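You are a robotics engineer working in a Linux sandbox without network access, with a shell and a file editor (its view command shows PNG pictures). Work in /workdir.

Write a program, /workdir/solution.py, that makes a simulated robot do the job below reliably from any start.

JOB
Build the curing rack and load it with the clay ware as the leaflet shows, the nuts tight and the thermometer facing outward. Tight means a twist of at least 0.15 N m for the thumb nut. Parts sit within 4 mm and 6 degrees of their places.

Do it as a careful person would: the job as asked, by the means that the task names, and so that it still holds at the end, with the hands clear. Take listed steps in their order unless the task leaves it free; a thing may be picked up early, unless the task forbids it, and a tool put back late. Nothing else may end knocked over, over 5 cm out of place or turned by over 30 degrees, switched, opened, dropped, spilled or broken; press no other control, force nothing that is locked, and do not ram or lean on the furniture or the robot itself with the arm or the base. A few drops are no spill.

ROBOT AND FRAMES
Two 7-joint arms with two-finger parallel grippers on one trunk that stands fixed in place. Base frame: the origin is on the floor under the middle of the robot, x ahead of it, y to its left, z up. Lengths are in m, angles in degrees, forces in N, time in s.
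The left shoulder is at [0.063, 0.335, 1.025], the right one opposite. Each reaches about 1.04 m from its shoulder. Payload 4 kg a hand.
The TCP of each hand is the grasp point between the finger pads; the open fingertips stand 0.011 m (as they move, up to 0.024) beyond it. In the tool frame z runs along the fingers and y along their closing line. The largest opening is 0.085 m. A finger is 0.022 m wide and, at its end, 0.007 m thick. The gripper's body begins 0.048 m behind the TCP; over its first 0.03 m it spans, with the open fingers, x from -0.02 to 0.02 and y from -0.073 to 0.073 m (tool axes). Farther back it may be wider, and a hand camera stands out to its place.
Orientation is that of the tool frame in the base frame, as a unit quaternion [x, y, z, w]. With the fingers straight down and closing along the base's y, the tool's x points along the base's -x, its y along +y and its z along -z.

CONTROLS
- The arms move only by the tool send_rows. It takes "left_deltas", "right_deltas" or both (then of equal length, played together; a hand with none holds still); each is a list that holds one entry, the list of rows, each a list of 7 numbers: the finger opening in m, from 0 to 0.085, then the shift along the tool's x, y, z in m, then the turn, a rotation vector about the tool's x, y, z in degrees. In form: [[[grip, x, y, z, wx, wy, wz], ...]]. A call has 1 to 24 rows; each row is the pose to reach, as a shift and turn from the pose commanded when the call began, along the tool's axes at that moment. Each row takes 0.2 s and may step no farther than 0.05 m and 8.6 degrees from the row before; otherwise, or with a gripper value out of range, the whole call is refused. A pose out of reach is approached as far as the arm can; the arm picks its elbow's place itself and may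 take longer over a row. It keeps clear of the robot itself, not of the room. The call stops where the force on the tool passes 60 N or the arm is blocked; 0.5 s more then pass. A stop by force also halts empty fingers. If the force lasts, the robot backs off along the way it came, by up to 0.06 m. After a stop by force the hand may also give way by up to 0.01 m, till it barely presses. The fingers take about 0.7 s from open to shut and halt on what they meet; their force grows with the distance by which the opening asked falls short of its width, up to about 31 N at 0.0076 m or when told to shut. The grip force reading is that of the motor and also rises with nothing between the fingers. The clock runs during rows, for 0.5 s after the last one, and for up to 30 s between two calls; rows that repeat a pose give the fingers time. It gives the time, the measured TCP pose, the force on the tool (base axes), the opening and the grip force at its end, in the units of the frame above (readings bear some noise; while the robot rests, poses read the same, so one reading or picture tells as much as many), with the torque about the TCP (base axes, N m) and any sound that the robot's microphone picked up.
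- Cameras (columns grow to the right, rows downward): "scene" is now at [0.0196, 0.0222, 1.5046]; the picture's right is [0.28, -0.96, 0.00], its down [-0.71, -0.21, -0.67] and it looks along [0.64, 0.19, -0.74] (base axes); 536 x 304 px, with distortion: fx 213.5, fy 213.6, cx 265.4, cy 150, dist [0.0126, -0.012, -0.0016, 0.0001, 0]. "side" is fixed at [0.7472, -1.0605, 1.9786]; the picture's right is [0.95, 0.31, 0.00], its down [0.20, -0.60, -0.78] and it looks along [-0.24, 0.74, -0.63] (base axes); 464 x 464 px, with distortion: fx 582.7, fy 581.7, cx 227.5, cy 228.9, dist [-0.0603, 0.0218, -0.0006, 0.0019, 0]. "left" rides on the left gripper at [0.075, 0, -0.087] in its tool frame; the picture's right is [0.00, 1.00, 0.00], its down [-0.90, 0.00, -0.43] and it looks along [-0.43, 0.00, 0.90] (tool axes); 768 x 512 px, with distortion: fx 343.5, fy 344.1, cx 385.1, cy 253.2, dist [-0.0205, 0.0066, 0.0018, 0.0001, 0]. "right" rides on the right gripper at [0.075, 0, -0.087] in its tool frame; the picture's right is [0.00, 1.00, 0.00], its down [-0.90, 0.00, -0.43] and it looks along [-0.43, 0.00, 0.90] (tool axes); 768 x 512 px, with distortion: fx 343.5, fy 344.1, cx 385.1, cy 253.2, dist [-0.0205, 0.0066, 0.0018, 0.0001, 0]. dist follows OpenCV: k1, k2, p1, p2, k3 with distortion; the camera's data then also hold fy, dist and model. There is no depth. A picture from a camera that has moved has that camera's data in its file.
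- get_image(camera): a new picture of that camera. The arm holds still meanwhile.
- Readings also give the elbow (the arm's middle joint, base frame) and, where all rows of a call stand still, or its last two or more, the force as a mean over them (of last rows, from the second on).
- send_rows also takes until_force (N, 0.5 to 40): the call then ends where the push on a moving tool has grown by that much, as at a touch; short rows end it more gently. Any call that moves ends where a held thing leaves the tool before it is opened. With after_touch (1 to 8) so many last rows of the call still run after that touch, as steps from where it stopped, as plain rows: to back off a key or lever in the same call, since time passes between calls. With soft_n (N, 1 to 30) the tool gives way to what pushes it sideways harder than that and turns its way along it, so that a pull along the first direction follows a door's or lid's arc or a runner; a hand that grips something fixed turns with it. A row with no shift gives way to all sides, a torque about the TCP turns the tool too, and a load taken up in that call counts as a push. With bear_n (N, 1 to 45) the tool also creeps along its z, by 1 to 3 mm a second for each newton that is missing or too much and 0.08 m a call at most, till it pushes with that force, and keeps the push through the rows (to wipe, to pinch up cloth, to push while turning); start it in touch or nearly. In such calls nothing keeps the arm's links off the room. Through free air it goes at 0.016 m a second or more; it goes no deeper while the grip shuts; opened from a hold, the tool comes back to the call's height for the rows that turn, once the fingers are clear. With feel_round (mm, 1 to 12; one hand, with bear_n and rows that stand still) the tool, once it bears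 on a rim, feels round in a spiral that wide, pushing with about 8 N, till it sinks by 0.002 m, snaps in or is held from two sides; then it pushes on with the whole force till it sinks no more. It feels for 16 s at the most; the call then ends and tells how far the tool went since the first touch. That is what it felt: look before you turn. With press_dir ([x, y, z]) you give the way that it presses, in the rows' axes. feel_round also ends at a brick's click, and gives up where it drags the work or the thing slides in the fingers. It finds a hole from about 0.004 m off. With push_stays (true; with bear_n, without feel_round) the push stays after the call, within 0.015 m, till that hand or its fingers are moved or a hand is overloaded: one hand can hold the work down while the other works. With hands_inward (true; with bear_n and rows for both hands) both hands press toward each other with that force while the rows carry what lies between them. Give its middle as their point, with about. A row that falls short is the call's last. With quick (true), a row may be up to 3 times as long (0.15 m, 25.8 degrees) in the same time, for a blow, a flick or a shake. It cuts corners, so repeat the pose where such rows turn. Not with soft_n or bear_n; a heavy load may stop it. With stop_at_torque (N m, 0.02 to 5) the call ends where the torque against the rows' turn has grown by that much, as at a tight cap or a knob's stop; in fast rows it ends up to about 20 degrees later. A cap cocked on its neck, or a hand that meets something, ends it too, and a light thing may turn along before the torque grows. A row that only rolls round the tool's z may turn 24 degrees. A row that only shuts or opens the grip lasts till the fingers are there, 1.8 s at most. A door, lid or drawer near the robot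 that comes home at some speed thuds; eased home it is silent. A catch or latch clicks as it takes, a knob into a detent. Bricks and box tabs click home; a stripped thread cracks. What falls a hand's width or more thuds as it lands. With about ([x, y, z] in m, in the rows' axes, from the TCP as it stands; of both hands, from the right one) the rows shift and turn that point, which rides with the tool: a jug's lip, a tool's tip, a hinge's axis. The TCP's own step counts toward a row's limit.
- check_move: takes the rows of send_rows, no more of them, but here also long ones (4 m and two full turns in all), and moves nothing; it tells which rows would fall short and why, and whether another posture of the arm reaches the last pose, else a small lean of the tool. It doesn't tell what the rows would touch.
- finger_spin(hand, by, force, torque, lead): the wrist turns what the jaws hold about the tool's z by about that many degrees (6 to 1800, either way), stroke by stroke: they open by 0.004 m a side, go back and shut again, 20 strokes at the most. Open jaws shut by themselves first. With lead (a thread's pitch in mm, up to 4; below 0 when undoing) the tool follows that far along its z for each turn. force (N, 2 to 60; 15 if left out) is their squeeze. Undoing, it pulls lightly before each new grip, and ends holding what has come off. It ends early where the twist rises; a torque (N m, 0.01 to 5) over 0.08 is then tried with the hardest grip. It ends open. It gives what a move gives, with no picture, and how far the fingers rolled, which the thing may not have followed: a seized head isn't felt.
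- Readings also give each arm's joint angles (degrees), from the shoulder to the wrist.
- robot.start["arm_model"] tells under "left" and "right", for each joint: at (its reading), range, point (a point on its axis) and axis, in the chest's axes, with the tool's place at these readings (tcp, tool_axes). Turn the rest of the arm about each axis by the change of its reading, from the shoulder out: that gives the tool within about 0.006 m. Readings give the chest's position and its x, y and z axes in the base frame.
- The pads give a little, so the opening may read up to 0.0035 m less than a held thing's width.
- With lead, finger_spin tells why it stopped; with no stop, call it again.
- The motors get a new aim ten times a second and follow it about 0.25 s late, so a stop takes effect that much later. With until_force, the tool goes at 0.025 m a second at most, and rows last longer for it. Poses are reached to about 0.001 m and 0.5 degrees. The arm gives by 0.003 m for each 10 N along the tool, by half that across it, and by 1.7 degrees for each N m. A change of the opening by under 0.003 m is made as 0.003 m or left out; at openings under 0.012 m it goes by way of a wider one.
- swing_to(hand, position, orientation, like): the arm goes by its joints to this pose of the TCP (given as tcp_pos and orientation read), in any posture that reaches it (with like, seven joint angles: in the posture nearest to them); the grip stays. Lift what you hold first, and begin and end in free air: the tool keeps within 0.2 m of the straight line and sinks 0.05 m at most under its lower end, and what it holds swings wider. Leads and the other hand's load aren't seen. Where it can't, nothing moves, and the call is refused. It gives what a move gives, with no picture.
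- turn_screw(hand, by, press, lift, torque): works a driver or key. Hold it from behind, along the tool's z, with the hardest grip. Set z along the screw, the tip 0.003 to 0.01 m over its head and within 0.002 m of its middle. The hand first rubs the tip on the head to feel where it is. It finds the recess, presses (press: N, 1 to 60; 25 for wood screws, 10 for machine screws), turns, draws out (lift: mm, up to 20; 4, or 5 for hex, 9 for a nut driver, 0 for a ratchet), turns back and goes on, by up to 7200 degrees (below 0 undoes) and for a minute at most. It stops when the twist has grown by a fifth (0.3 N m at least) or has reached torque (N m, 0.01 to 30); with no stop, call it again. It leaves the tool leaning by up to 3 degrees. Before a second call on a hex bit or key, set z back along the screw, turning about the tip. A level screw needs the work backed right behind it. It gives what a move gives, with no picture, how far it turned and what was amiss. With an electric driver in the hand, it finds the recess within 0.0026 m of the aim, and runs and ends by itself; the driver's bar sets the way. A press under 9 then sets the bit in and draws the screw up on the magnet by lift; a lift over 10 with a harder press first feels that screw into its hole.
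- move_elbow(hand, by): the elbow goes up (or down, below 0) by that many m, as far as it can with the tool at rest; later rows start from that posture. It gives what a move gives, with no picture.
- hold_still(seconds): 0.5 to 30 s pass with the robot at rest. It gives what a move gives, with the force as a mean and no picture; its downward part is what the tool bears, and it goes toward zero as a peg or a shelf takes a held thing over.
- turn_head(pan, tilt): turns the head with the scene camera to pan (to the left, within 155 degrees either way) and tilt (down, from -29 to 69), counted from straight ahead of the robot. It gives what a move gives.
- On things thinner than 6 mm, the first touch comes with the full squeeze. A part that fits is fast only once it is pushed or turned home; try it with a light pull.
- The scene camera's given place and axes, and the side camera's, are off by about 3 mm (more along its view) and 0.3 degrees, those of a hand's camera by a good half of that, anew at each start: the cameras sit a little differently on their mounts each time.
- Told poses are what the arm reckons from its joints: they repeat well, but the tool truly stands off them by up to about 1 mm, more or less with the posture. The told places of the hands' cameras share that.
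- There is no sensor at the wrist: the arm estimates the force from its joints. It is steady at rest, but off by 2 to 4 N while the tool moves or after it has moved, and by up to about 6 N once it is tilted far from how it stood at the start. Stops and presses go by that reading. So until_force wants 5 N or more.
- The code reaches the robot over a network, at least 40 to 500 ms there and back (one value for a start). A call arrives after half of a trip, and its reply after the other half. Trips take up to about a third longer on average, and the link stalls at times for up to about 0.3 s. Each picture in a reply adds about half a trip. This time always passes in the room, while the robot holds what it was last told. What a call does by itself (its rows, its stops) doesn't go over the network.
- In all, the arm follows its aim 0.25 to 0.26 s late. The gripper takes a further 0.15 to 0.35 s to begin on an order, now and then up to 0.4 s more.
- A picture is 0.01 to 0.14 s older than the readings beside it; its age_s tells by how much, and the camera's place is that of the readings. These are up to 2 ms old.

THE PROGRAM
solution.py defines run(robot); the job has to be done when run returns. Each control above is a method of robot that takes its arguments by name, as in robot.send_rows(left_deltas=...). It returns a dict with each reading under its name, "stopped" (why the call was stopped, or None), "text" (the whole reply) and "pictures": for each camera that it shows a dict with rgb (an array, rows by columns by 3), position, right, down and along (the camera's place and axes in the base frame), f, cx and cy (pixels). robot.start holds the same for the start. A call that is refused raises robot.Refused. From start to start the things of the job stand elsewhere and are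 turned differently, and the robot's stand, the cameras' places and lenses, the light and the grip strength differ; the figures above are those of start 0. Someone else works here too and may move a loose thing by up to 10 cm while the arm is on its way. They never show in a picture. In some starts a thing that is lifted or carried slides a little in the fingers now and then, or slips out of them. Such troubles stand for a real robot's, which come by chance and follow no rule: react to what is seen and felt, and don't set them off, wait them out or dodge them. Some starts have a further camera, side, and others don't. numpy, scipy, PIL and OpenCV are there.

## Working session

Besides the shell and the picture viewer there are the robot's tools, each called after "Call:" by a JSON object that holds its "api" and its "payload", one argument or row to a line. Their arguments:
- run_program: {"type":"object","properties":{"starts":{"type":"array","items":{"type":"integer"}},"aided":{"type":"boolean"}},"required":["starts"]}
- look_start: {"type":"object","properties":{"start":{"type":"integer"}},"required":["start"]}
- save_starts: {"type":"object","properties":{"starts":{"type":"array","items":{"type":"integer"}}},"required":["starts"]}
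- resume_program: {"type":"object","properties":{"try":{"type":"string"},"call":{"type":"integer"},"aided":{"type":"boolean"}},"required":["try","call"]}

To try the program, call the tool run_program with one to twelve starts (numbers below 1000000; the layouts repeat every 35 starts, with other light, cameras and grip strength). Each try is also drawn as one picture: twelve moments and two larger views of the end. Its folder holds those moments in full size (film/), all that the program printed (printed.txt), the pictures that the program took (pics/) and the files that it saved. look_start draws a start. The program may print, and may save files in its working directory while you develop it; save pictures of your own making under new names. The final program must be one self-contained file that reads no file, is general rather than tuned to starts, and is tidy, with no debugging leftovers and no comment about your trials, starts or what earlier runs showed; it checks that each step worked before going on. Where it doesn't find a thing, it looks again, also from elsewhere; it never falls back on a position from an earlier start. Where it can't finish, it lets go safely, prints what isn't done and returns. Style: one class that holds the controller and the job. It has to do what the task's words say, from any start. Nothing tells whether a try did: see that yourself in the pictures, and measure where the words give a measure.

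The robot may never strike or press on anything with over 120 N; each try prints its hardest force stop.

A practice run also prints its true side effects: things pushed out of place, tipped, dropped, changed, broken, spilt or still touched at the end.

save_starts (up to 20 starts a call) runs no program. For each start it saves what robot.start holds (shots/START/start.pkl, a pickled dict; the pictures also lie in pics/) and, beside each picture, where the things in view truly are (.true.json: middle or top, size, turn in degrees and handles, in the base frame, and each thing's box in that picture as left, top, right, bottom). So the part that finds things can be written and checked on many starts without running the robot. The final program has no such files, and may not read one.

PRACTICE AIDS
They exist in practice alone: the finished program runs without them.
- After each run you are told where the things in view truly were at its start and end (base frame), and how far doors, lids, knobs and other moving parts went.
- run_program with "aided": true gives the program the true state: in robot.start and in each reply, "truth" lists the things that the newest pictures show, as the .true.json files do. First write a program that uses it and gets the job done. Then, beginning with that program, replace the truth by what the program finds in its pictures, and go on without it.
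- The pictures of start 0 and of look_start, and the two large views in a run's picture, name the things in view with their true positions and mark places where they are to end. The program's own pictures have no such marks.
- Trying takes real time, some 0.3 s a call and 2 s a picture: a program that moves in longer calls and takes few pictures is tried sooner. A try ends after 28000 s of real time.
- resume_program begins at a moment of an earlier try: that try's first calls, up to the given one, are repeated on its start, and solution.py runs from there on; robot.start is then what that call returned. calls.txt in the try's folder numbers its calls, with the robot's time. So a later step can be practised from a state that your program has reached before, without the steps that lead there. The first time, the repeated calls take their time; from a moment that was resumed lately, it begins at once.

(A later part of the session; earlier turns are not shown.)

```bash
cd /workdir; sed -n '1,200p' runs/019_start3/log.txt | cut -c1-210
```

```text
    4.9 c1     order swing_to {'hand': 'left'} -> None  z1.2195 F[0.3, -2.1, 1.5] Tz0.13 w0.0852
   10.1 c2     order swing_to {'hand': 'right'} -> None  z1.2192 F[0.8, 0.0, -0.3] Tz-0.05 w0.0852
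   31.4 c14   survey 
     leaflet(0.7625,0.0267,1.0454 y0.2 t0.0)
     pan(0.4708,0.0460,0.9287 y89.2 t0.0)
     deck(0.5959,0.3447,0.9405 y0.1 t0.0)
     pot(0.6003,-0.2468,0.9547 y0.0 t0.0)
     pot(0.4627,-0.2139,0.9547 y0.0 t0.0)
     pot(0.7054,-0.2462,0.9547 y0.0 t0.0)
     beaker(0.5836,-0.3466,0.9508 y0.0 t0.0)
     beaker(0.4970,-0.3416,0.9506 y0.0 t0.0)
     beaker(0.7302,-0.3347,0.9508 y0.0 t0.0)
     nut(0.6610,-0.4123,0.9324 y0.0 t0.0)
     nut(0.4868,-0.4126,0.9324 y0.0 t0.0)
     nut(0.6030,-0.4123,0.9324 y0.0 t0.0)
     nut(0.5449,-0.4117,0.9324 y0.0 t0.0)
     post(0.5508,0.4701,0.9790 y6.1 t0.0)
     post(0.4800,0.4696,0.9790 y-1.9 t0.0)
     post(0.6196,0.4693,0.9790 y-2.2 t0.0)
     post(0.6907,0.4703,0.9790 y-0.0 t0.0)
     thermometer(0.7321,-0.4070,0.9580 y93.2 t0.0)
   31.4 c14    pick pot(0.4627,-0.2139,0.9547 y0.0 t0.0) right
   49.9 c16     examine v7 True pot(0.4631,-0.2137,0.9551 y0.0 t0.0) err[1.1,1.3,0.1 T0] q2.11 s1.00
   54.3 c18     order send_rows {'until_force': 8.0} -> None  z0.9574 F[-0.7, -0.3, 0.3] Tz0.03 w0.0852
   54.3 c19     examine v8 True pot(0.4632,-0.2137,0.9560 y0.0 t1.2) err[1.2,1.3,1.0 T0] q2.00 s0.75
   55.7 c20     order send_rows {'until_force': 8.0} -> None  z0.9589 F[-0.7, 0.2, -0.2] Tz-0.02 w0.0852
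   55.7 c21     examine v9 True pot(0.4630,-0.2137,0.9553 y0.0 t2.8) err[1.0,1.3,0.3 T0] q1.95 s0.80
   57.2 c22     order send_rows {'until_force': 8.0} -> None  z0.9575 F[0.2, 0.2, -0.1] Tz-0.04 w0.0852
   57.2 c23     examine v10 True pot(0.4629,-0.2138,0.9549 y-0.0 t4.3) err[0.9,1.2,-0.1 T0] q2.04 s0.77
   61.1 c25    insert
   64.6 c27     measure_seat v11 True pan(0.4711,0.0432,0.9296 y89.5 t0.0) err[1.1,1.2,0.6 y0.5 T0] q1.94
   64.6 c27     measure_load v11 True pot(0.4740,0.1268,0.9734 y29.0 t0.4) err[1.0,1.8,0.4 T4] q2.13 in[0.496  0.0344 2.4114]
   67.2 c30     measure_seat v12 True pan(0.4713,0.0434,0.9296 y89.5 t0.0) err[1.3,1.4,0.6 y0.5 T0] q1.89
   67.2 c30     measure_load v12 True pot(0.4718,0.1236,0.9578 y29.5 t2.6) err[0.8,1.6,0.8 T5] q2.15 in[0.8373 0.0257 2.1797]
   68.8 c32     measure_seat v13 True pan(0.4711,0.0436,0.9295 y89.5 t0.0) err[1.1,1.6,0.5 y0.5 T0] q1.91
   68.8 c32     measure_load v13 True pot(0.4717,0.1234,0.9570 y29.4 t2.4) err[0.7,2.4,1.0 T4] q2.22 in[ 0.8055 -0.0055  2.1157]
   70.3 c34     measure_seat v14 True pan(0.4711,0.0436,0.9296 y89.5 t0.0) err[1.1,1.6,0.6 y0.5 T0] q1.87
   70.3 c34     measure_load v14 True pot(0.4716,0.1233,0.9577 y29.4 t1.9) err[0.6,2.3,0.7 T2] q2.20 in[0.8078 0.0003 2.0768]
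   71.9 c36     measure_seat v15 True pan(0.4708,0.0437,0.9295 y89.6 t0.0) err[0.8,1.7,0.5 y0.6 T0] q1.90
   71.9 c36     measure_load v15 True pot(0.4717,0.1236,0.9567 y29.4 t1.1) err[0.7,1.6,0.7 T2] q2.17 in[ 0.7422 -0.0025  2.0131]
   73.4 c38     measure_seat v16 True pan(0.4711,0.0434,0.9295 y89.5 t0.0) err[1.1,1.4,0.5 y0.5 T0] q1.92
   73.4 c38     measure_load v16 True pot(0.4713,0.1238,0.9574 y29.8 t0.1) err[0.3,1.8,0.4 T2] q2.17 in[0.7012 0.0256 2.087 ]
   76.3 c40     order send_rows {'until_force': 6.0} -> stopped in row 2 (right hand): the force on the tool changed by as much as was asked; the commanded pose now lies on the row's line, as far along as the t
   85.6 c41     order send_rows {'bear_n': 10, 'feel_round': 3} -> None  z0.9555 F[1.4, 0.8, 5.9] Tz-0.17 w0.0723
   88.1 c44     measure_seat v17 True pan(0.4724,0.0426,0.9295 y89.3 t0.0) err[1.4,1.6,0.5 y0.3 T0] q1.97
   88.1 c44     measure_load v17 True pot(0.4721,0.1240,0.9746 y29.7 t0.3) err[1.1,2.0,-0.4 T5] q1.96 in[0.8317 0.0065 1.3777]
   89.7 c46     measure_seat v18 True pan(0.4723,0.0423,0.9294 y89.3 t0.0) err[1.3,1.3,0.4 y0.3 T0] q1.89
   89.7 c46     measure_load v18 True pot(0.4730,0.1223,0.9575 y29.2 t1.3) err[1.0,2.3,0.5 T5] q2.03 in[0.8674 0.0117 1.2533]
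   91.3 c48     measure_seat v19 True pan(0.4724,0.0425,0.9295 y89.3 t0.0) err[1.4,1.5,0.5 y0.3 T0] q1.92
   91.3 c48     measure_load v19 True pot(0.4739,0.1226,0.9578 y29.2 t1.7) err[0.9,1.6,0.8 T4] q2.12 in[0.8536 0.0166 1.0919]
   92.9 c50     measure_seat v20 True pan(0.4725,0.0425,0.9297 y89.3 t0.0) err[1.5,1.5,0.7 y0.3 T0] q1.92
   92.9 c50     measure_load v20 True pot(0.4732,0.1222,0.9569 y29.2 t1.1) err[1.2,2.2,0.9 T3] q2.09 in[0.9344 0.058  1.0255]
   94.4 c52     measure_seat v21 True pan(0.4724,0.0425,0.9295 y89.4 t0.0) err[1.4,1.5,0.5 y0.4 T0] q1.92
   94.4 c52     measure_load v21 True pot(0.4730,0.1231,0.9572 y29.2 t0.6) err[1.0,2.1,0.2 T3] q2.19 in[0.8923 0.0984 1.0465]
   96.0 c54     measure_seat v22 True pan(0.4722,0.0424,0.9297 y89.3 t0.0) err[1.2,1.4,0.7 y0.3 T0] q1.95
   96.0 c54     measure_load v22 True pot(0.4733,0.1221,0.9576 y29.7 t0.2) err[0.3,2.1,0.6 T2] q2.22 in[0.9324 0.1154 1.0342]
   97.8 c55     order send_rows {'until_force': 6.0} -> stopped in row 2 (right hand): the force on the tool changed by as much as was asked; the commanded pose now lies on the row's line, as far along as the t
  115.1 c56     order send_rows {'bear_n': 10, 'feel_round': 3} -> None  z0.949 F[-3.2, -3.2, 5.5] Tz-0.01 w0.072
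  115.1 c56    release
  118.7 c59    measure_seat v23 True pan(0.4751,0.0388,0.9295 y88.8 t0.0) err[1.1,1.8,0.5 y0.8 T0] q1.92
  118.7 c59    examine v23 True pot(0.4763,0.1210,0.9495 y28.9 t0.0) err[0.3,1.0,0.5 T0] q2.12 s1.00
  118.7 c59   fill SEATED pot(0.4763,0.1210,0.9495 y28.9 t0.0) err[0.3,1.0,0.5 T0] cpu 18
  118.7 c59    pick pot(0.6003,-0.2468,0.9547 y0.0 t0.0) right
  123.1 c61     examine v24 True pot(0.5994,-0.2467,0.9552 y-0.1 t0.0) err[0.4,1.3,0.2 T0] q2.29 s1.00
  127.5 c63     order send_rows {'until_force': 8.0} -> None  z0.9574 F[-1.9, -0.9, 0.3] Tz-0.13 w0.0852
  127.5 c64     examine v25 True pot(0.5997,-0.2467,0.9546 y-0.1 t0.0) err[0.7,1.3,-0.4 T0] q1.96 s0.75
  129.1 c65     order send_rows {'until_force': 8.0} -> None  z0.9574 F[-0.8, -0.2, 0.0] Tz-0.18 w0.0852
  129.1 c66     examine v26 True pot(0.5996,-0.2468,0.9546 y-0.1 t0.0) err[0.6,1.2,-0.4 T0] q2.00 s0.78
  133.2 c68    insert
  136.7 c70     measure_seat v27 True pan(0.4746,0.0385,0.9298 y88.6 t0.0) err[0.6,1.5,0.8 y0.6 T0] q1.26
  136.7 c70     measure_load v27 True pot(0.4773,0.0395,0.9750 y43.5 t0.6) err[0.3,1.5,-0.0 T0] q1.82 in[0.3108 0.0634 1.5914]
  138.2 c72     measure_seat v28 True pan(0.4746,0.0374,0.9299 y88.7 t0.0) err[0.6,0.4,0.9 y0.7 T0] q1.59
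  138.2 c72     measure_load v28 True pot(0.4745,0.0391,0.9579 y44.0 t0.5) err[0.5,1.1,-0.1 T0] q1.85 in[0.2777 0.0919 1.4687]
  139.8 c74     measure_seat v29 True pan(0.4745,0.0370,0.9296 y88.6 t0.0) err[0.5,0.0,0.6 y0.6 T0] q1.50
  139.8 c74     measure_load v29 True pot(0.4745,0.0369,0.9574 y43.5 t0.1) err[0.5,0.9,0.4 T1] q1.90 in[0.3238 0.079  1.4688]
  141.7 c75     order send_rows {'until_force': 6.0} -> stopped in row 2 (right hand): the force on the tool changed by as much as was asked; the commanded pose now lies on the row's line, as far along as the t
  141.7 c75    release
  145.1 c78    measure_seat v30 True pan(0.4747,0.0390,0.9289 y88.8 t0.0) err[0.7,2.0,-0.1 y0.8 T0] q1.61
  145.1 c78    examine v30 True pot(0.4742,0.0369,0.9492 y43.5 t0.0) err[0.2,0.9,0.2 T0] q2.20 s1.00
  145.1 c78   fill SEATED pot(0.4742,0.0369,0.9492 y43.5 t0.0) err[0.2,0.9,0.2 T0] cpu 20
  145.1 c78    pick pot(0.7054,-0.2462,0.9547 y0.0 t0.0) right
  153.9 c81     examine v31 True pot(0.7047,-0.2463,0.9553 y-0.0 t0.0) err[1.7,1.7,0.3 T0] q2.13 s1.00
  158.3 c83     order send_rows {'until_force': 8.0} -> None  z0.9573 F[-1.4, -0.3, -0.6] Tz-0.08 w0.0852
  158.3 c84     examine v32 True pot(0.7039,-0.2468,0.9560 y0.0 t1.0) err[0.9,1.2,1.0 T0] q1.43 s0.81
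  159.8 c85     order send_rows {'until_force': 8.0} -> None  z0.9587 F[-0.4, 0.4, -1.2] Tz-0.07 w0.0852
  159.8 c86     examine v33 True pot(0.7041,-0.2468,0.9556 y0.0 t0.0) err[1.1,1.2,0.6 T0] q1.54 s0.86
  163.7 c88    insert
  167.7 c90     measure_seat v34 True pan(0.4745,0.0392,0.9292 y88.6 t0.0) err[0.5,2.2,0.2 y0.6 T0] q1.42
  167.7 c90     measure_load v34 True pot(0.4735,-0.0409,0.9718 y59.0 t0.3) err[0.5,1.1,-0.2 T1] q1.66 in[-0.5087  0.1638  2.4645]
  169.2 c92     measure_seat v35 True pan(0.4744,0.0395,0.9291 y88.6 t0.0) err[0.4,2.5,0.1 y0.6 T0] q1.24
  169.2 c92     measure_load v35 True pot(0.4726,-0.0401,0.9573 y58.5 t0.7) err[0.6,0.9,0.3 T0] q1.70 in[-0.6685  0.1136  2.3439]
  170.8 c94     measure_seat v36 True pan(0.4744,0.0394,0.9290 y88.6 t0.0) err[0.4,2.4,-0.0 y0.6 T0] q1.25
  170.8 c94     measure_load v36 True pot(0.4727,-0.0402,0.9568 y58.5 t0.4) err[0.7,0.8,-0.2 T1] q1.69 in[-0.5613  0.0465  2.3334]
  172.4 c96     measure_seat v37 True pan(0.4743,0.0392,0.9290 y88.6 t0.0) err[0.3,2.2,0.0 y0.6 T0] q1.25
  172.4 c96     measure_load v37 True pot(0.4728,-0.0413,0.9566 y58.5 t0.9) err[0.8,0.7,0.6 T1] q1.71 in[-0.4677 -0.0212  2.2738]
  174.2 c97     order send_rows {'until_force': 6.0} -> stopped in row 2 (right hand): the force on the tool changed by as much as was asked; the commanded pose now lies on the row's line, as far along as the t
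  174.2 c97    release
  177.5 c100   measure_seat v38 True pan(0.4744,0.0392,0.9291 y88.7 t0.0) err[0.4,2.2,0.1 y0.7 T0] q1.82
  177.5 c100   examine v38 True pot(0.4729,-0.0433,0.9491 y58.6 t0.0) err[0.9,1.7,0.1 T0] q1.95 s1.00
  177.5 c100  fill SEATED pot(0.4729,-0.0433,0.9491 y58.6 t0.0) err[0.9,1.7,0.1 T0] cpu 22
  177.5 c100   pick post(0.4800,0.4696,0.9790 y-1.9 t0.0) left
  188.1 c104    examine v39 True post(0.4803,0.4690,0.9790 y-0.6 t0.0) err[0.3,2.0,-0.0 y-0.6 T0] q0.13 s1.00
  193.1 c106    order send_rows {'until_force': 8.0} -> None  z0.9966 F[0.1, -1.9, 0.8] Tz0.16 w0.0396
  193.1 c107    examine v40 True post(0.4799,0.4684,0.9790 y1.4 t0.0) err[-0.1,1.4,-0.0 y1.4 T0] q0.51 s1.00
  194.6 c108    order send_rows {'until_force': 8.0} -> None  z0.9962 F[1.4, -0.6, 0.5] Tz0.03 w0.0396
  194.6 c109    examine v41 True post(0.4798,0.4681,0.9789 y1.7 t0.0) err[-0.2,1.1,-0.1 y1.7 T0] q0.44 s1.00
  198.3 c111   insert
  203.7 c113    measure_seat v42 True pan(0.4743,0.0383,0.9293 y88.4 t0.0) err[0.3,1.3,0.3 y0.4 T0] q1.97
  203.7 c113    measure_load v42 True post(0.5358,-0.0936,1.0201 y-1.2 t0.4) err[-0.2,0.4,0.1 y0.8 T0] q1.86 in[-2.5076  0.0148 18.2796]
  205.3 c115    measure_seat v43 True pan(0.4743,0.0383,0.9293 y88.4 t0.0) err[0.3,1.3,0.3 y0.4 T0] q1.81
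  205.3 c115    measure_load v43 True post(0.5338,-0.0954,1.0007 y-1.5 t0.6) err[-0.2,0.6,-0.3 y0.5 T0] q1.81 in[-2.0589  0.0816 18.2995]
  206.9 c117    measure_seat v44 True pan(0.4746,0.0381,0.9295 y88.4 t0.0) err[0.6,1.1,0.5 y0.4 T0] q1.78
  206.9 c117    measure_load v44 True post(0.5343,-0.0956,1.0003 y-1.5 t0.4) err[0.3,0.4,0.3 y0.5 T1] q1.81 in[-1.8954  0.0911 17.9911]
  208.4 c119    measure_seat v45 True pan(0.4748,0.0382,0.9296 y88.4 t0.0) err[0.8,1.2,0.6 y0.4 T0] q1.78
  208.4 c119    measure_load v45 True post(0.5343,-0.0957,1.0006 y-1.6 t0.4) err[0.3,0.3,0.6 y0.4 T1] q1.74 in[-1.88    0.1108 17.9369]
  210.0 c121    measure_seat v46 True pan(0.4747,0.0381,0.9296 y88.4 t0.0) err[0.7,1.1,0.6 y0.4 T0] q1.90
  210.0 c121    measure_load v46 True post(0.5344,-0.0958,1.0007 y-1.6 t0.4) err[0.4,0.2,0.7 y0.4 T1] q1.73 in[-1.8134  0.1703 17.8566]
  211.6 c123    measure_seat v47 True pan(0.4745,0.0383,0.9297 y88.3 t0.0) err[0.5,1.3,0.7 y0.3 T0] q1.86
  211.6 c123    measure_load v47 True post(0.5342,-0.0951,1.0011 y-1.6 t0.4) err[1.2,-0.1,0.1 y0.4 T1] q1.83 in[-1.3309  0.266  17.7948]
  214.6 c125    order send_rows {'until_force': 6.0} -> stopped in row 1 (left hand): the force on the tool changed by as much as was asked; the commanded pose now lies on the row's line, as far along as the to
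  219.9 c126    order send_rows {'bear_n': 10, 'feel_round': 3} -> stopped in row 3 (left hand): it sank and bears again, or is held from two sides; the commanded pose is now the measured one  z0.9901 F[0.6, -1
  219.9 c126   release
  223.3 c129   measure_seat v48 True pan(0.4746,0.0382,0.9284 y88.4 t0.0) err[0.6,1.2,-0.6 y0.4 T0] q1.95
  223.3 c129   examine v48 True post(0.5380,-0.0976,0.9766 y-1.1 t5.3) err[5.0,-1.6,3.6 y0.9 T0] q0.70 s0.86
  223.3 c129  fill open post(0.5380,-0.0976,0.9766 y-1.1 t5.3) err[5.0,-1.6,3.6 y0.9 T0] cpu 24
  223.3 c129   pick post(0.5380,-0.0976,0.9766 y-1.1 t5.3) right
  236.8 c133    examine v49 True post(0.5399,-0.0965,0.9760 y0.6 t7.4) err[6.9,-0.5,3.0 y2.6 T0] q0.95 s0.96
  241.8 c135    order send_rows {'until_force': 8.0} -> None  z0.9931 F[-0.9, -1.2, -0.4] Tz0.01 w0.0405
  241.8 c136    examine v50 True post(0.5401,-0.0960,0.9737 y1.3 t9.0) err[7.1,-0.0,0.7 y3.3 T0] q0.44 s0.93
  243.2 c137    order send_rows {'until_force': 8.0} -> None  z0.993 F[-1.6, -2.0, -0.5] Tz0.01 w0.0405
  243.2 c138    examine v51 True post(0.5402,-0.0957,0.9735 y-0.5 t8.8) err[7.2,0.3,0.5 y1.5 T0] q0.78 s0.90
  247.0 c140   insert
  248.5 c142    measure_seat v52 True pan(0.4732,0.0383,0.9283 y88.3 t0.0) err[0.2,1.3,-0.7 y0.3 T0] q1.83
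  248.5 c142    measure_load v52 True post(0.5352,-0.0943,1.0155 y-1.5 t0.7) err[7.2,0.7,-0.5 y-0.5 T8] q1.53 in[-0.29    0.1068 18.9577]
  251.2 c145    measure_seat v53 True pan(0.4732,0.0383,0.9280 y88.3 t0.0) err[0.2,1.3,-1.0 y0.3 T0] q1.84
  251.2 c145    measure_load v53 True post(0.5328,-0.0960,0.9995 y-1.5 t1.0) err[7.8,1.0,-0.5 y-0.5 T9] q1.57 in[ 0.0329  0.0242 19.3147]
  252.7 c147    measure_seat v54 True pan(0.4729,0.0383,0.9277 y88.4 t0.0) err[-0.1,1.3,-1.3 y0.4 T0] q1.90
  252.7 c147    measure_load v54 True post(0.5326,-0.0953,0.9985 y-1.9 t0.9) err[8.6,1.7,-0.5 y-0.9 T10] q1.54 in[ 0.7749  0.1223 19.3817]
  254.3 c149    measure_seat v55 True pan(0.4728,0.0384,0.9276 y88.3 t0.0) err[-0.2,1.4,-1.4 y0.3 T0] q1.90
  254.3 c149    measure_load v55 True post(0.5328,-0.0953,0.9985 y-1.4 t0.7) err[8.8,1.7,-0.5 y-1.4 T11] q1.49 in[ 1.1431  0.161  19.3   ]
  255.8 c151    measure_seat v56 True pan(0.4725,0.0381,0.9277 y88.4 t0.0) err[-0.5,1.1,-1.3 y0.4 T0] q1.80
  255.8 c151    measure_load v56 True post(0.5326,-0.0956,0.9994 y-1.7 t0.9) err[8.6,1.4,-0.6 y-0.7 T11] q1.42 in[ 1.9884  0.3059 19.2703]
  257.4 c153    measure_seat v57 True pan(0.4726,0.0386,0.9278 y88.3 t0.0) err[-0.4,1.6,-1.2 y0.3 T0] q1.77
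  257.4 c153    measure_load v57 True post(0.5324,-0.0954,0.9985 y-1.7 t0.7) err[9.4,1.6,-1.5 y-0.7 T12] q1.26 in[ 2.5384  0.302  19.2685]
  261.2 c155    order send_rows {'until_force': 6.0} -> stopped in row 2 (right hand): the force on the tool changed by as much as was asked; the commanded pose now lies on the row's line, as far along as the t
  261.2 c155   release
  264.5 c158   measure_seat v58 True pan(0.4732,0.0383,0.9282 y88.3 t0.0) err[0.2,1.3,-0.8 y0.3 T0] q1.72
  264.5 c158   examine v58 True post(0.5269,-0.0970,0.9690 y21.8 t0.0) err[12.9,-1.0,22.0 y22.8 T66] q1.11 s0.76
  264.5 c158  fill open post(0.5269,-0.0970,0.9690 y21.8 t0.0) err[12.9,-1.0,22.0 y22.8 T66] cpu 26
  264.5 c158   pick post(0.5269,-0.0970,0.9690 y21.8 t0.0) right
  267.0 c160    examine v59 False post(0.5269,-0.0970,0.9690 y21.8 t0.0) err[12.9,-1.0,22.0 y22.8 T66] q0.74 s0.86
  267.0 c160    seek post(0.5269,-0.0970,0.9690 y21.8 t0.0)
  280.8 c163     order swing_to {'hand': 'right'} -> None  z1.2986 F[-0.9, -0.7, 0.5] Tz0.0 w0.0399
  282.3 c165  fill open post(0.3882,0.0766,0.9790 y-1.4 t0.0) err[-125.8,172.6,32.0 y-0.4 T66] cpu 27
  282.3 c165   pick post(0.3882,0.0766,0.9790 y-1.4 t0.0) right
  291.2 c168    order swing_to {'hand': 'right'} -> None  z1.1522 F[-0.6, -0.7, -1.8] Tz-0.07 w0.0399
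  292.8 c170    examine v61 True post(0.3966,0.0721,0.9795 y-16.5 t0.5) err[-117.4,168.1,32.5 y-15.5 T66] q0.97 s1.00
  298.0 c172    order send_rows {'until_force': 8.0} -> None  z0.9978 F[-1.2, -1.5, 0.2] Tz-0.04 w0.0399
  298.0 c173    examine v62 False post(0.3966,0.0721,0.9795 y-16.5 t0.5) err[-117.4,168.1,32.5 y-15.5 T66] q0.56 s0.95
  299.6 c174  fill open post(0.3966,0.0721,0.9795 y-16.5 t0.5) err[-117.4,168.1,32.5 y-15.5 T66] cpu 28
  299.6 c174   pick post(0.3966,0.0721,0.9795 y-16.5 t0.5) right
  301.0 c176    examine v63 False post(0.3966,0.0721,0.9795 y-16.5 t0.5) err[-117.4,168.1,32.5 y-15.5 T66] q0.78 s1.00
  301.0 c176    seek post(0.3966,0.0721,0.9795 y-16.5 t0.5)
  311.6 c180  fill open post(0.4437,0.3770,0.9320 y64.6 t90.0) err[-106.3,-90.0,-47.0 y-25.4 T0] cpu 30
  311.6 c180  !! fill RuntimeError('no hand can bring the post to its seat')
  311.6 c180  recover
  311.6 c180  !! fill RuntimeError('no hand can bring the post to its seat')
  311.6 c180  recover
  311.6 c180  !! fill RuntimeError('no hand can bring the post to its seat')
  311.6 c180  recover
```

```bash
cd /workdir && wc -l src/*.py dev/*.py && cat mk.sh && cat src/p1.py
```

```text
   256 src/p1.py
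   334 src/p2.py
   147 src/p3.py
   458 src/p4.py
    29 dev/ba.py
    46 dev/base.py
    12 dev/c1.py
    18 dev/c2.py
    57 dev/c3.py
    29 dev/cam.py
    60 dev/dry.py
    49 dev/ef.py
    39 dev/fcal.py
    84 dev/hooks.py
   195 dev/lib.py
    19 dev/m1.py
    29 dev/m2.py
    13 dev/m3.py
    35 dev/m4.py
     7 dev/sheet.py
     9 dev/show.py
     7 dev/t1.py
    11 dev/t2.py
     8 dev/t3.py
    16 dev/t4.py
    11 dev/t5.py
    23 dev/t6.py
    17 dev/t7.py
     5 dev/t8.py
     4 dev/t9.py
     8 dev/truth.py
    28 dev/vis.py
  2063 total
#!/bin/bash
cd /workdir; cat src/p1.py src/p2.py src/p3.py src/p4.py > solution.py
for f in "$@"; do cat dev/$f.py >> solution.py; done
python3 -c "import ast;ast.parse(open('solution.py').read())"
"""Builds the curing rack, loads the clay ware and fits the thermometer.

Every part is described once, by convex solids and drawn edges. That description
serves to find the part in the hand cameras' pictures, to measure it there, and to
keep the hands clear of it. Poses are 4 x 4 matrices, lengths metres, angles degrees.
A part's own frame has its origin in the middle of its foot and z upward.
"""
import itertools
from functools import lru_cache
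from types import SimpleNamespace as Record

import cv2
import numpy as np
from scipy.optimize import least_squares
from scipy.spatial import ConvexHull
from scipy.spatial.transform import Rotation

# ---------------------------------------------------------------------- poses


def shift(x=0.0, y=0.0, z=0.0):
    pose = np.eye(4)
    pose[:3, 3] = x, y, z
    return pose


def turn(x=0.0, y=0.0, z=0.0):
    """The turn by a rotation vector."""
    pose = np.eye(4)
    pose[:3, :3] = cv2.Rodrigues(np.radians([x, y, z], dtype=float))[0]
    return pose


def inverse(pose):
    return np.linalg.inv(pose)


def carry(pose, points):
    """Points of a frame in its parent frame; pose may be a stack of poses."""
    return np.asarray(points) @ np.swapaxes(pose[..., :3, :3], -1, -2) + pose[..., None, :3, 3]


def rotation_vector(pose):
    return Rotation.from_matrix(pose[:3, :3]).as_rotvec(degrees=True)


def norm(vectors):
    return np.linalg.norm(vectors, axis=-1)


def angle_between(a, b):
    return np.degrees(np.arccos(np.clip(a @ b / (norm(a) * norm(b)), -1, 1)))


def heading(pose):
    return np.degrees(np.arctan2(pose[1, 0], pose[0, 0]))


UP = np.array([0.0, 0.0, 1.0])
DOWN = turn(y=180)

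# --------------------------------------------------------------------- shapes


def solid(points, skin=None, edges=(), tint=None):
    """A convex solid. skin holds dense surface points where it is curved."""
    points = np.asarray(points, float)
    planes = np.unique(ConvexHull(points).equations.round(6), axis=0)
    middle = (points.min(0) + points.max(0)) / 2
    return Record(points=points, planes=planes, skin=skin, edges=list(edges), tint=tint,
                  middle=middle, radius=norm(points - middle).max())


def line(a, b):
    """Sample points along a straight edge, each with the edge's direction."""
    a, b = np.asarray(a, float), np.asarray(b, float)
    count = int(np.clip(round(2 + norm(b - a) / 0.012), 2, 24)) if norm(b - a) > 0.006 else 0
    along = ((np.arange(count) + 1) / (count + 1))[:, None]
    return np.hstack([a + along * (b - a), np.tile((b - a) / norm(b - a), (count, 1))])


def circle(radius, pose, count=24):
    a = (np.arange(count) + 0.5) * 2 * np.pi / count
    rim, along = np.c_[np.cos(a), np.sin(a), 0 * a], np.c_[-np.sin(a), np.cos(a), 0 * a]
    return np.hstack([carry(pose, radius * rim), along @ pose[:3, :3].T])


def rectangle(length, width, pose):
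    corners = carry(pose, np.array([[1, 1, 0], [-1, 1, 0], [-1, -1, 0], [1, -1, 0]]) * [length / 2, width / 2, 0])
    return np.vstack([line(corners[i - 1], corners[i]) for i in range(4)])


def box(length, width, height, pose, tint=None):
    """A box that stands on the origin of pose."""
    corners = carry(pose, list(itertools.product((-length / 2, length / 2), (-width / 2, width / 2), (0, height))))
    edges = [rectangle(length, width, pose @ shift(z=height))]
    if height > 0.006:
        edges += [rectangle(length, width, pose)] + [line(corners[i], corners[i + 1]) for i in range(0, 8, 2)]
    return solid(corners, edges=edges, tint=tint)


def lathe(heights, radii, pose=np.eye(4), tint=None):
    """A body of revolution about the z axis of pose."""
    def rings(count):
        return np.vstack([circle(r, pose @ shift(z=z), count)[:, :3] for z, r in zip(heights, radii)])
    return solid(rings(12), skin=rings(60), tint=tint)


def ring(inner, outer, height, pose):
    wall = lathe((0, height), (outer, outer), pose)
    return solid(wall.points, edges=[circle(r, pose @ shift(z=height)) for r in (inner, outer)])


def socket(inner, outer, height, pose, tint=None):
    tube = box(outer, outer, height, pose, tint)
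    tube.edges.append(rectangle(inner, inner, pose @ shift(z=height)))
    return tube


def kind(name, solids, marks=(), symmetry=1, lying=(), holder=None, **more):
    """A kind of part. symmetry counts its like positions about z; lying lists its fallen poses."""
    points = np.vstack([s.points for s in solids])
    middle = (points.min(0) + points.max(0)) / 2
    return Record(name=name, solids=solids, points=points, middle=middle, radius=norm(points - middle).max(),
                  planes=np.vstack([s.planes for s in solids]),
                  first_points=np.cumsum([0] + [len(s.points) for s in solids[:-1]]),
                  first_planes=np.cumsum([0] + [len(s.planes) for s in solids[:-1]]),
                  edges=np.vstack([np.zeros((0, 6))] + [e for s in solids for e in s.edges] + list(marks)),
                  symmetry=symmetry, spins=[turn(z=360 * i / symmetry) for i in range(symmetry)],
                  lying=[shift(z=-carry(pose, points)[:, 2].min()) @ pose for pose in lying],
                  holder=holder, **more)


# ---------------------------------------------------------------------- parts

COUNTER, BOARD = 0.915, 0.925
FLOOR, PLATE, SHOULDER, STUD = 0.004, 0.0033, 0.095, 0.013
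CORNERS = [(x, y) for x in (-0.132, 0.132) for y in (-0.063, 0.063)]
RINGS = (-0.08, 0.0, 0.08)
BRASS_SOCKET = shift(-0.0417, -0.0577, PLATE)
ROUND = 24
DIAL = shift(z=0.045) @ turn(x=90)


def fingertip(opening):
    """How far the fingertips stand beyond the TCP."""
    return np.sqrt(0.0575 ** 2 - (opening / 2 - 0.0055) ** 2) - 0.033


def handling(width, opening, height, depth, pitches, entry, hover, spins=(0,), rolls=(0,), spare=0.002):
    """How a part is gripped: across width, at height, depth behind the fingertips, these keeping spare over its foot.

    The hand looks at it from hover above the grip. It first meets its seat entry above its final height."""
    grips = [shift(z=height) @ turn(z=spin) @ turn(x=roll) @ turn(y=pitch) @ DOWN @ shift(z=depth - fingertip(width))
             for spin in spins for roll in rolls for pitch in pitches]
    return dict(width=width, opening=opening, grips=grips, entry=entry, hover=hover, spare=spare)


POST_HOLDER = kind("holder", [socket(0.0152, 0.0232, 0.02, np.eye(4))])
STEM_HOLDER = kind("holder", [socket(0.0112, 0.0192, 0.014, np.eye(4))])
PAN = kind(
    "pan",
    [box(0.3, 0.165, FLOOR, np.eye(4), "blue")]
    + [socket(0.0147, 0.0208, 0.024, shift(x, y, FLOOR)) for x, y in CORNERS]
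    + [ring(0.0262, 0.03, 0.005, shift(x, 0, FLOOR)) for x in RINGS]
    + [solid(box(0.3, 0.002, 0.0136, shift(y=y)).points) for y in (-0.0815, 0.0815)]
    + [solid(box(0.002, 0.165, 0.0136, shift(x=x)).points) for x in (-0.149, 0.149)],
    [rectangle(0.3, 0.165, shift(z=0.0136))], symmetry=2)
POT = kind(
    "pot",
    [lathe((0, .006, .015, .025, .033, .042, .055, .0595), (.0236, .027, .0315, .0355, .0348, .0313, .029, .028),
           tint="dark")],
    symmetry=ROUND, lying=[turn(y=95), turn(y=180)],
    **handling(0.071, 0.085, 0.028, 0.012, range(-40, 41, 10), entry=0.005, hover=0.06))
BEAKER = kind(
    "beaker",
    [lathe((0, .006, .015, .025, .035, .045, .0515), (.018, .0202, .0237, .0254, .0263, .0265, .0256), tint="dark")],
    symmetry=ROUND, lying=[turn(y=85), turn(y=180)],
    **handling(0.0525, 0.07, 0.04, 0.016, range(-40, 41, 10), entry=0.0052, hover=0.055))
POST = kind(
    "post",
    [box(0.014, 0.014, SHOULDER, np.eye(4)),
     lathe((0, .01, .012, STUD), (.003, .003, .0022, .0005), shift(z=SHOULDER)),
     solid(box(0.013, 0.013, 0.002, shift(z=SHOULDER - 0.002)).points, tint="steel")],
    symmetry=4, lying=[turn(y=90)], holder=POST_HOLDER,
    **handling(0.014, 0.04, 0.06, 0.012, range(-40, 41, 10), entry=0.024, hover=0.075))
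DECK = kind(
    "deck",
    [box(0.301, 0.165, PLATE, np.eye(4)), socket(0.0107, 0.017, 0.013, BRASS_SOCKET, "brass")]
    + [ring(0.0222, 0.026, 0.0052, shift(x, 0, PLATE)) for x in RINGS]
    + [box(0.17, 0.002, 0.0132, shift(0, y, PLATE)) for y in (-0.0815, 0.0815)]
    + [box(0.003, 0.048, 0.0287, shift(x, 0, PLATE)) for x in (-0.149, 0.149)],
    [circle(0.0044, shift(x, y, PLATE), 12) for x, y in CORNERS]
    + [circle(0.0036, shift(x, y, PLATE), 10) for x in (-0.042, 0.042) for y in (0.022, 0.05)],
    **handling(0.052, 0.066, PLATE, 0, (0,), entry=STUD, hover=0.06, spins=(90, -90), spare=PLATE + 0.0002))
NUT = kind(
    "nut",
    [lathe((0.004, 0.0148), (0.0128, 0.0128), tint="brass"), solid(lathe((0, 0.004), (0.007, 0.007)).points)],
    [circle(0.0128, shift(z=0.0148)), circle(0.003, shift(z=0.0148), 12)],
    symmetry=ROUND, lying=[turn(y=90), turn(y=180)],
    **handling(0.0256, 0.038, 0.009, 0.006, (0, 15, -15, 25, -25), entry=0.0045, hover=0.055, spare=0.003))
THERMOMETER = kind(
    "thermometer",
    [lathe((-0.007, 0.007), (0.022, 0.022), DIAL, "steel"), box(0.01, 0.01, 0.024, np.eye(4))],
    [circle(r, DIAL @ shift(z=z)) for r, z in ((0.022, 0.007), (0.022, -0.007), (0.0194, 0.0075))]
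    + [circle(0.0014, DIAL @ shift(z=0.0075), 8)],
    lying=[turn(x=90), turn(x=-90)], holder=STEM_HOLDER,
    **handling(0.044, 0.06, 0.045, 0.012, range(-40, 41, 10), entry=0.013, hover=0.055, spins=(90, -90), rolls=(0, 20, -20)))
SHEET = shift(z=0.002) @ turn(y=-60) @ shift(x=0.15)
LEAFLET = kind(
    "leaflet",
    [solid(list(itertools.product((0, 0.2), (-0.21, 0.21), (0,))) + [(0.15, y, 0.26) for y in (-0.21, 0.21)])],
    [rectangle(0.3, 0.42, SHEET)])


def thing(kind_of, pose, base=None):
    """A part at a pose; base is the part that it is fitted into."""
    return Record(kind=kind_of, pose=pose, base=base)


def moved(parts, motion):
    return [thing(part.kind, motion @ part.pose) for part in parts]


def middle_of(part):
    return carry(part.pose, part.kind.middle)[0]


# ----------------------------------------------------------------------- hand

CAMERA = shift(0.075, 0, -0.0872) @ turn(y=-25.512) @ turn(z=90)


@lru_cache(maxsize=None)
def hand_kind(millimetres):
    """The fingers and the palm at an opening, in the tool frame."""
    y, z = millimetres / 2000, fingertip(millimetres / 1000)
    sections = [(0.011, [(y, z), (y + .0068, z), (y + .0135, z - .018), (y + .0135, z - .0375), (y, z - .0375)]),
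                (0.0135, [(y + .002, z - .04), (y + .0135, z - .025), (y + .032, z - .049), (y + .026, z - .058)]),
                (0.0195, [(y + .002, z - .042), (y + .011, z - .039), (y + .03, z - .052), (.066, -.09), (.006, -.078)])]
    solids = [solid([(x, side * b, c) for x in (-half, half) for b, c in section])
              for half, section in sections for side in (-1, 1)]
    solids.append(solid(box(0.04, 0.06, 0.03, shift(z=-0.083)).points))
    return kind("hand", solids)


WRIST = kind("wrist", [lathe((-.33, -.15, -.11, -.085), (.05, .047, .04, .036)),
                       box(0.03, 0.05, 0.06, shift(-0.055, 0, -0.16)), box(0.06, 0.05, 0.09, shift(0.078, 0, -0.17))])
FINGER_EDGES = [  # of one open finger, in mm, with the darker side always the same; and their sample counts
    ((10.5, -48.42, 8.62), (10.49, -41.86, 8.52), 3), ((6.85, -42.48, 11.41), (-5.52, -42.43, 11.34), 4),
    ((-11.22, -42.65, 6.84), (-11.43, -42.75, -24.49), 8), ((10.65, -44.2, -24.6), (10.45, -44.33, 6.98), 8),
    ((10.64, -49.29, 0.62), (10.66, -49.16, 7.67), 3), ((10.38, -48.7, -25.36), (10.45, -44.31, -25.25), 3),
    ((11.79, -33.41, -43.1), (11.8, -24.2, -53.85), 8), ((17.06, -13.19, -51.99), (17.09, -7.06, -52.01), 5),
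    ((18.3, -6.22, -52.91), (15.72, -0.6, -52.94), 4)]
```

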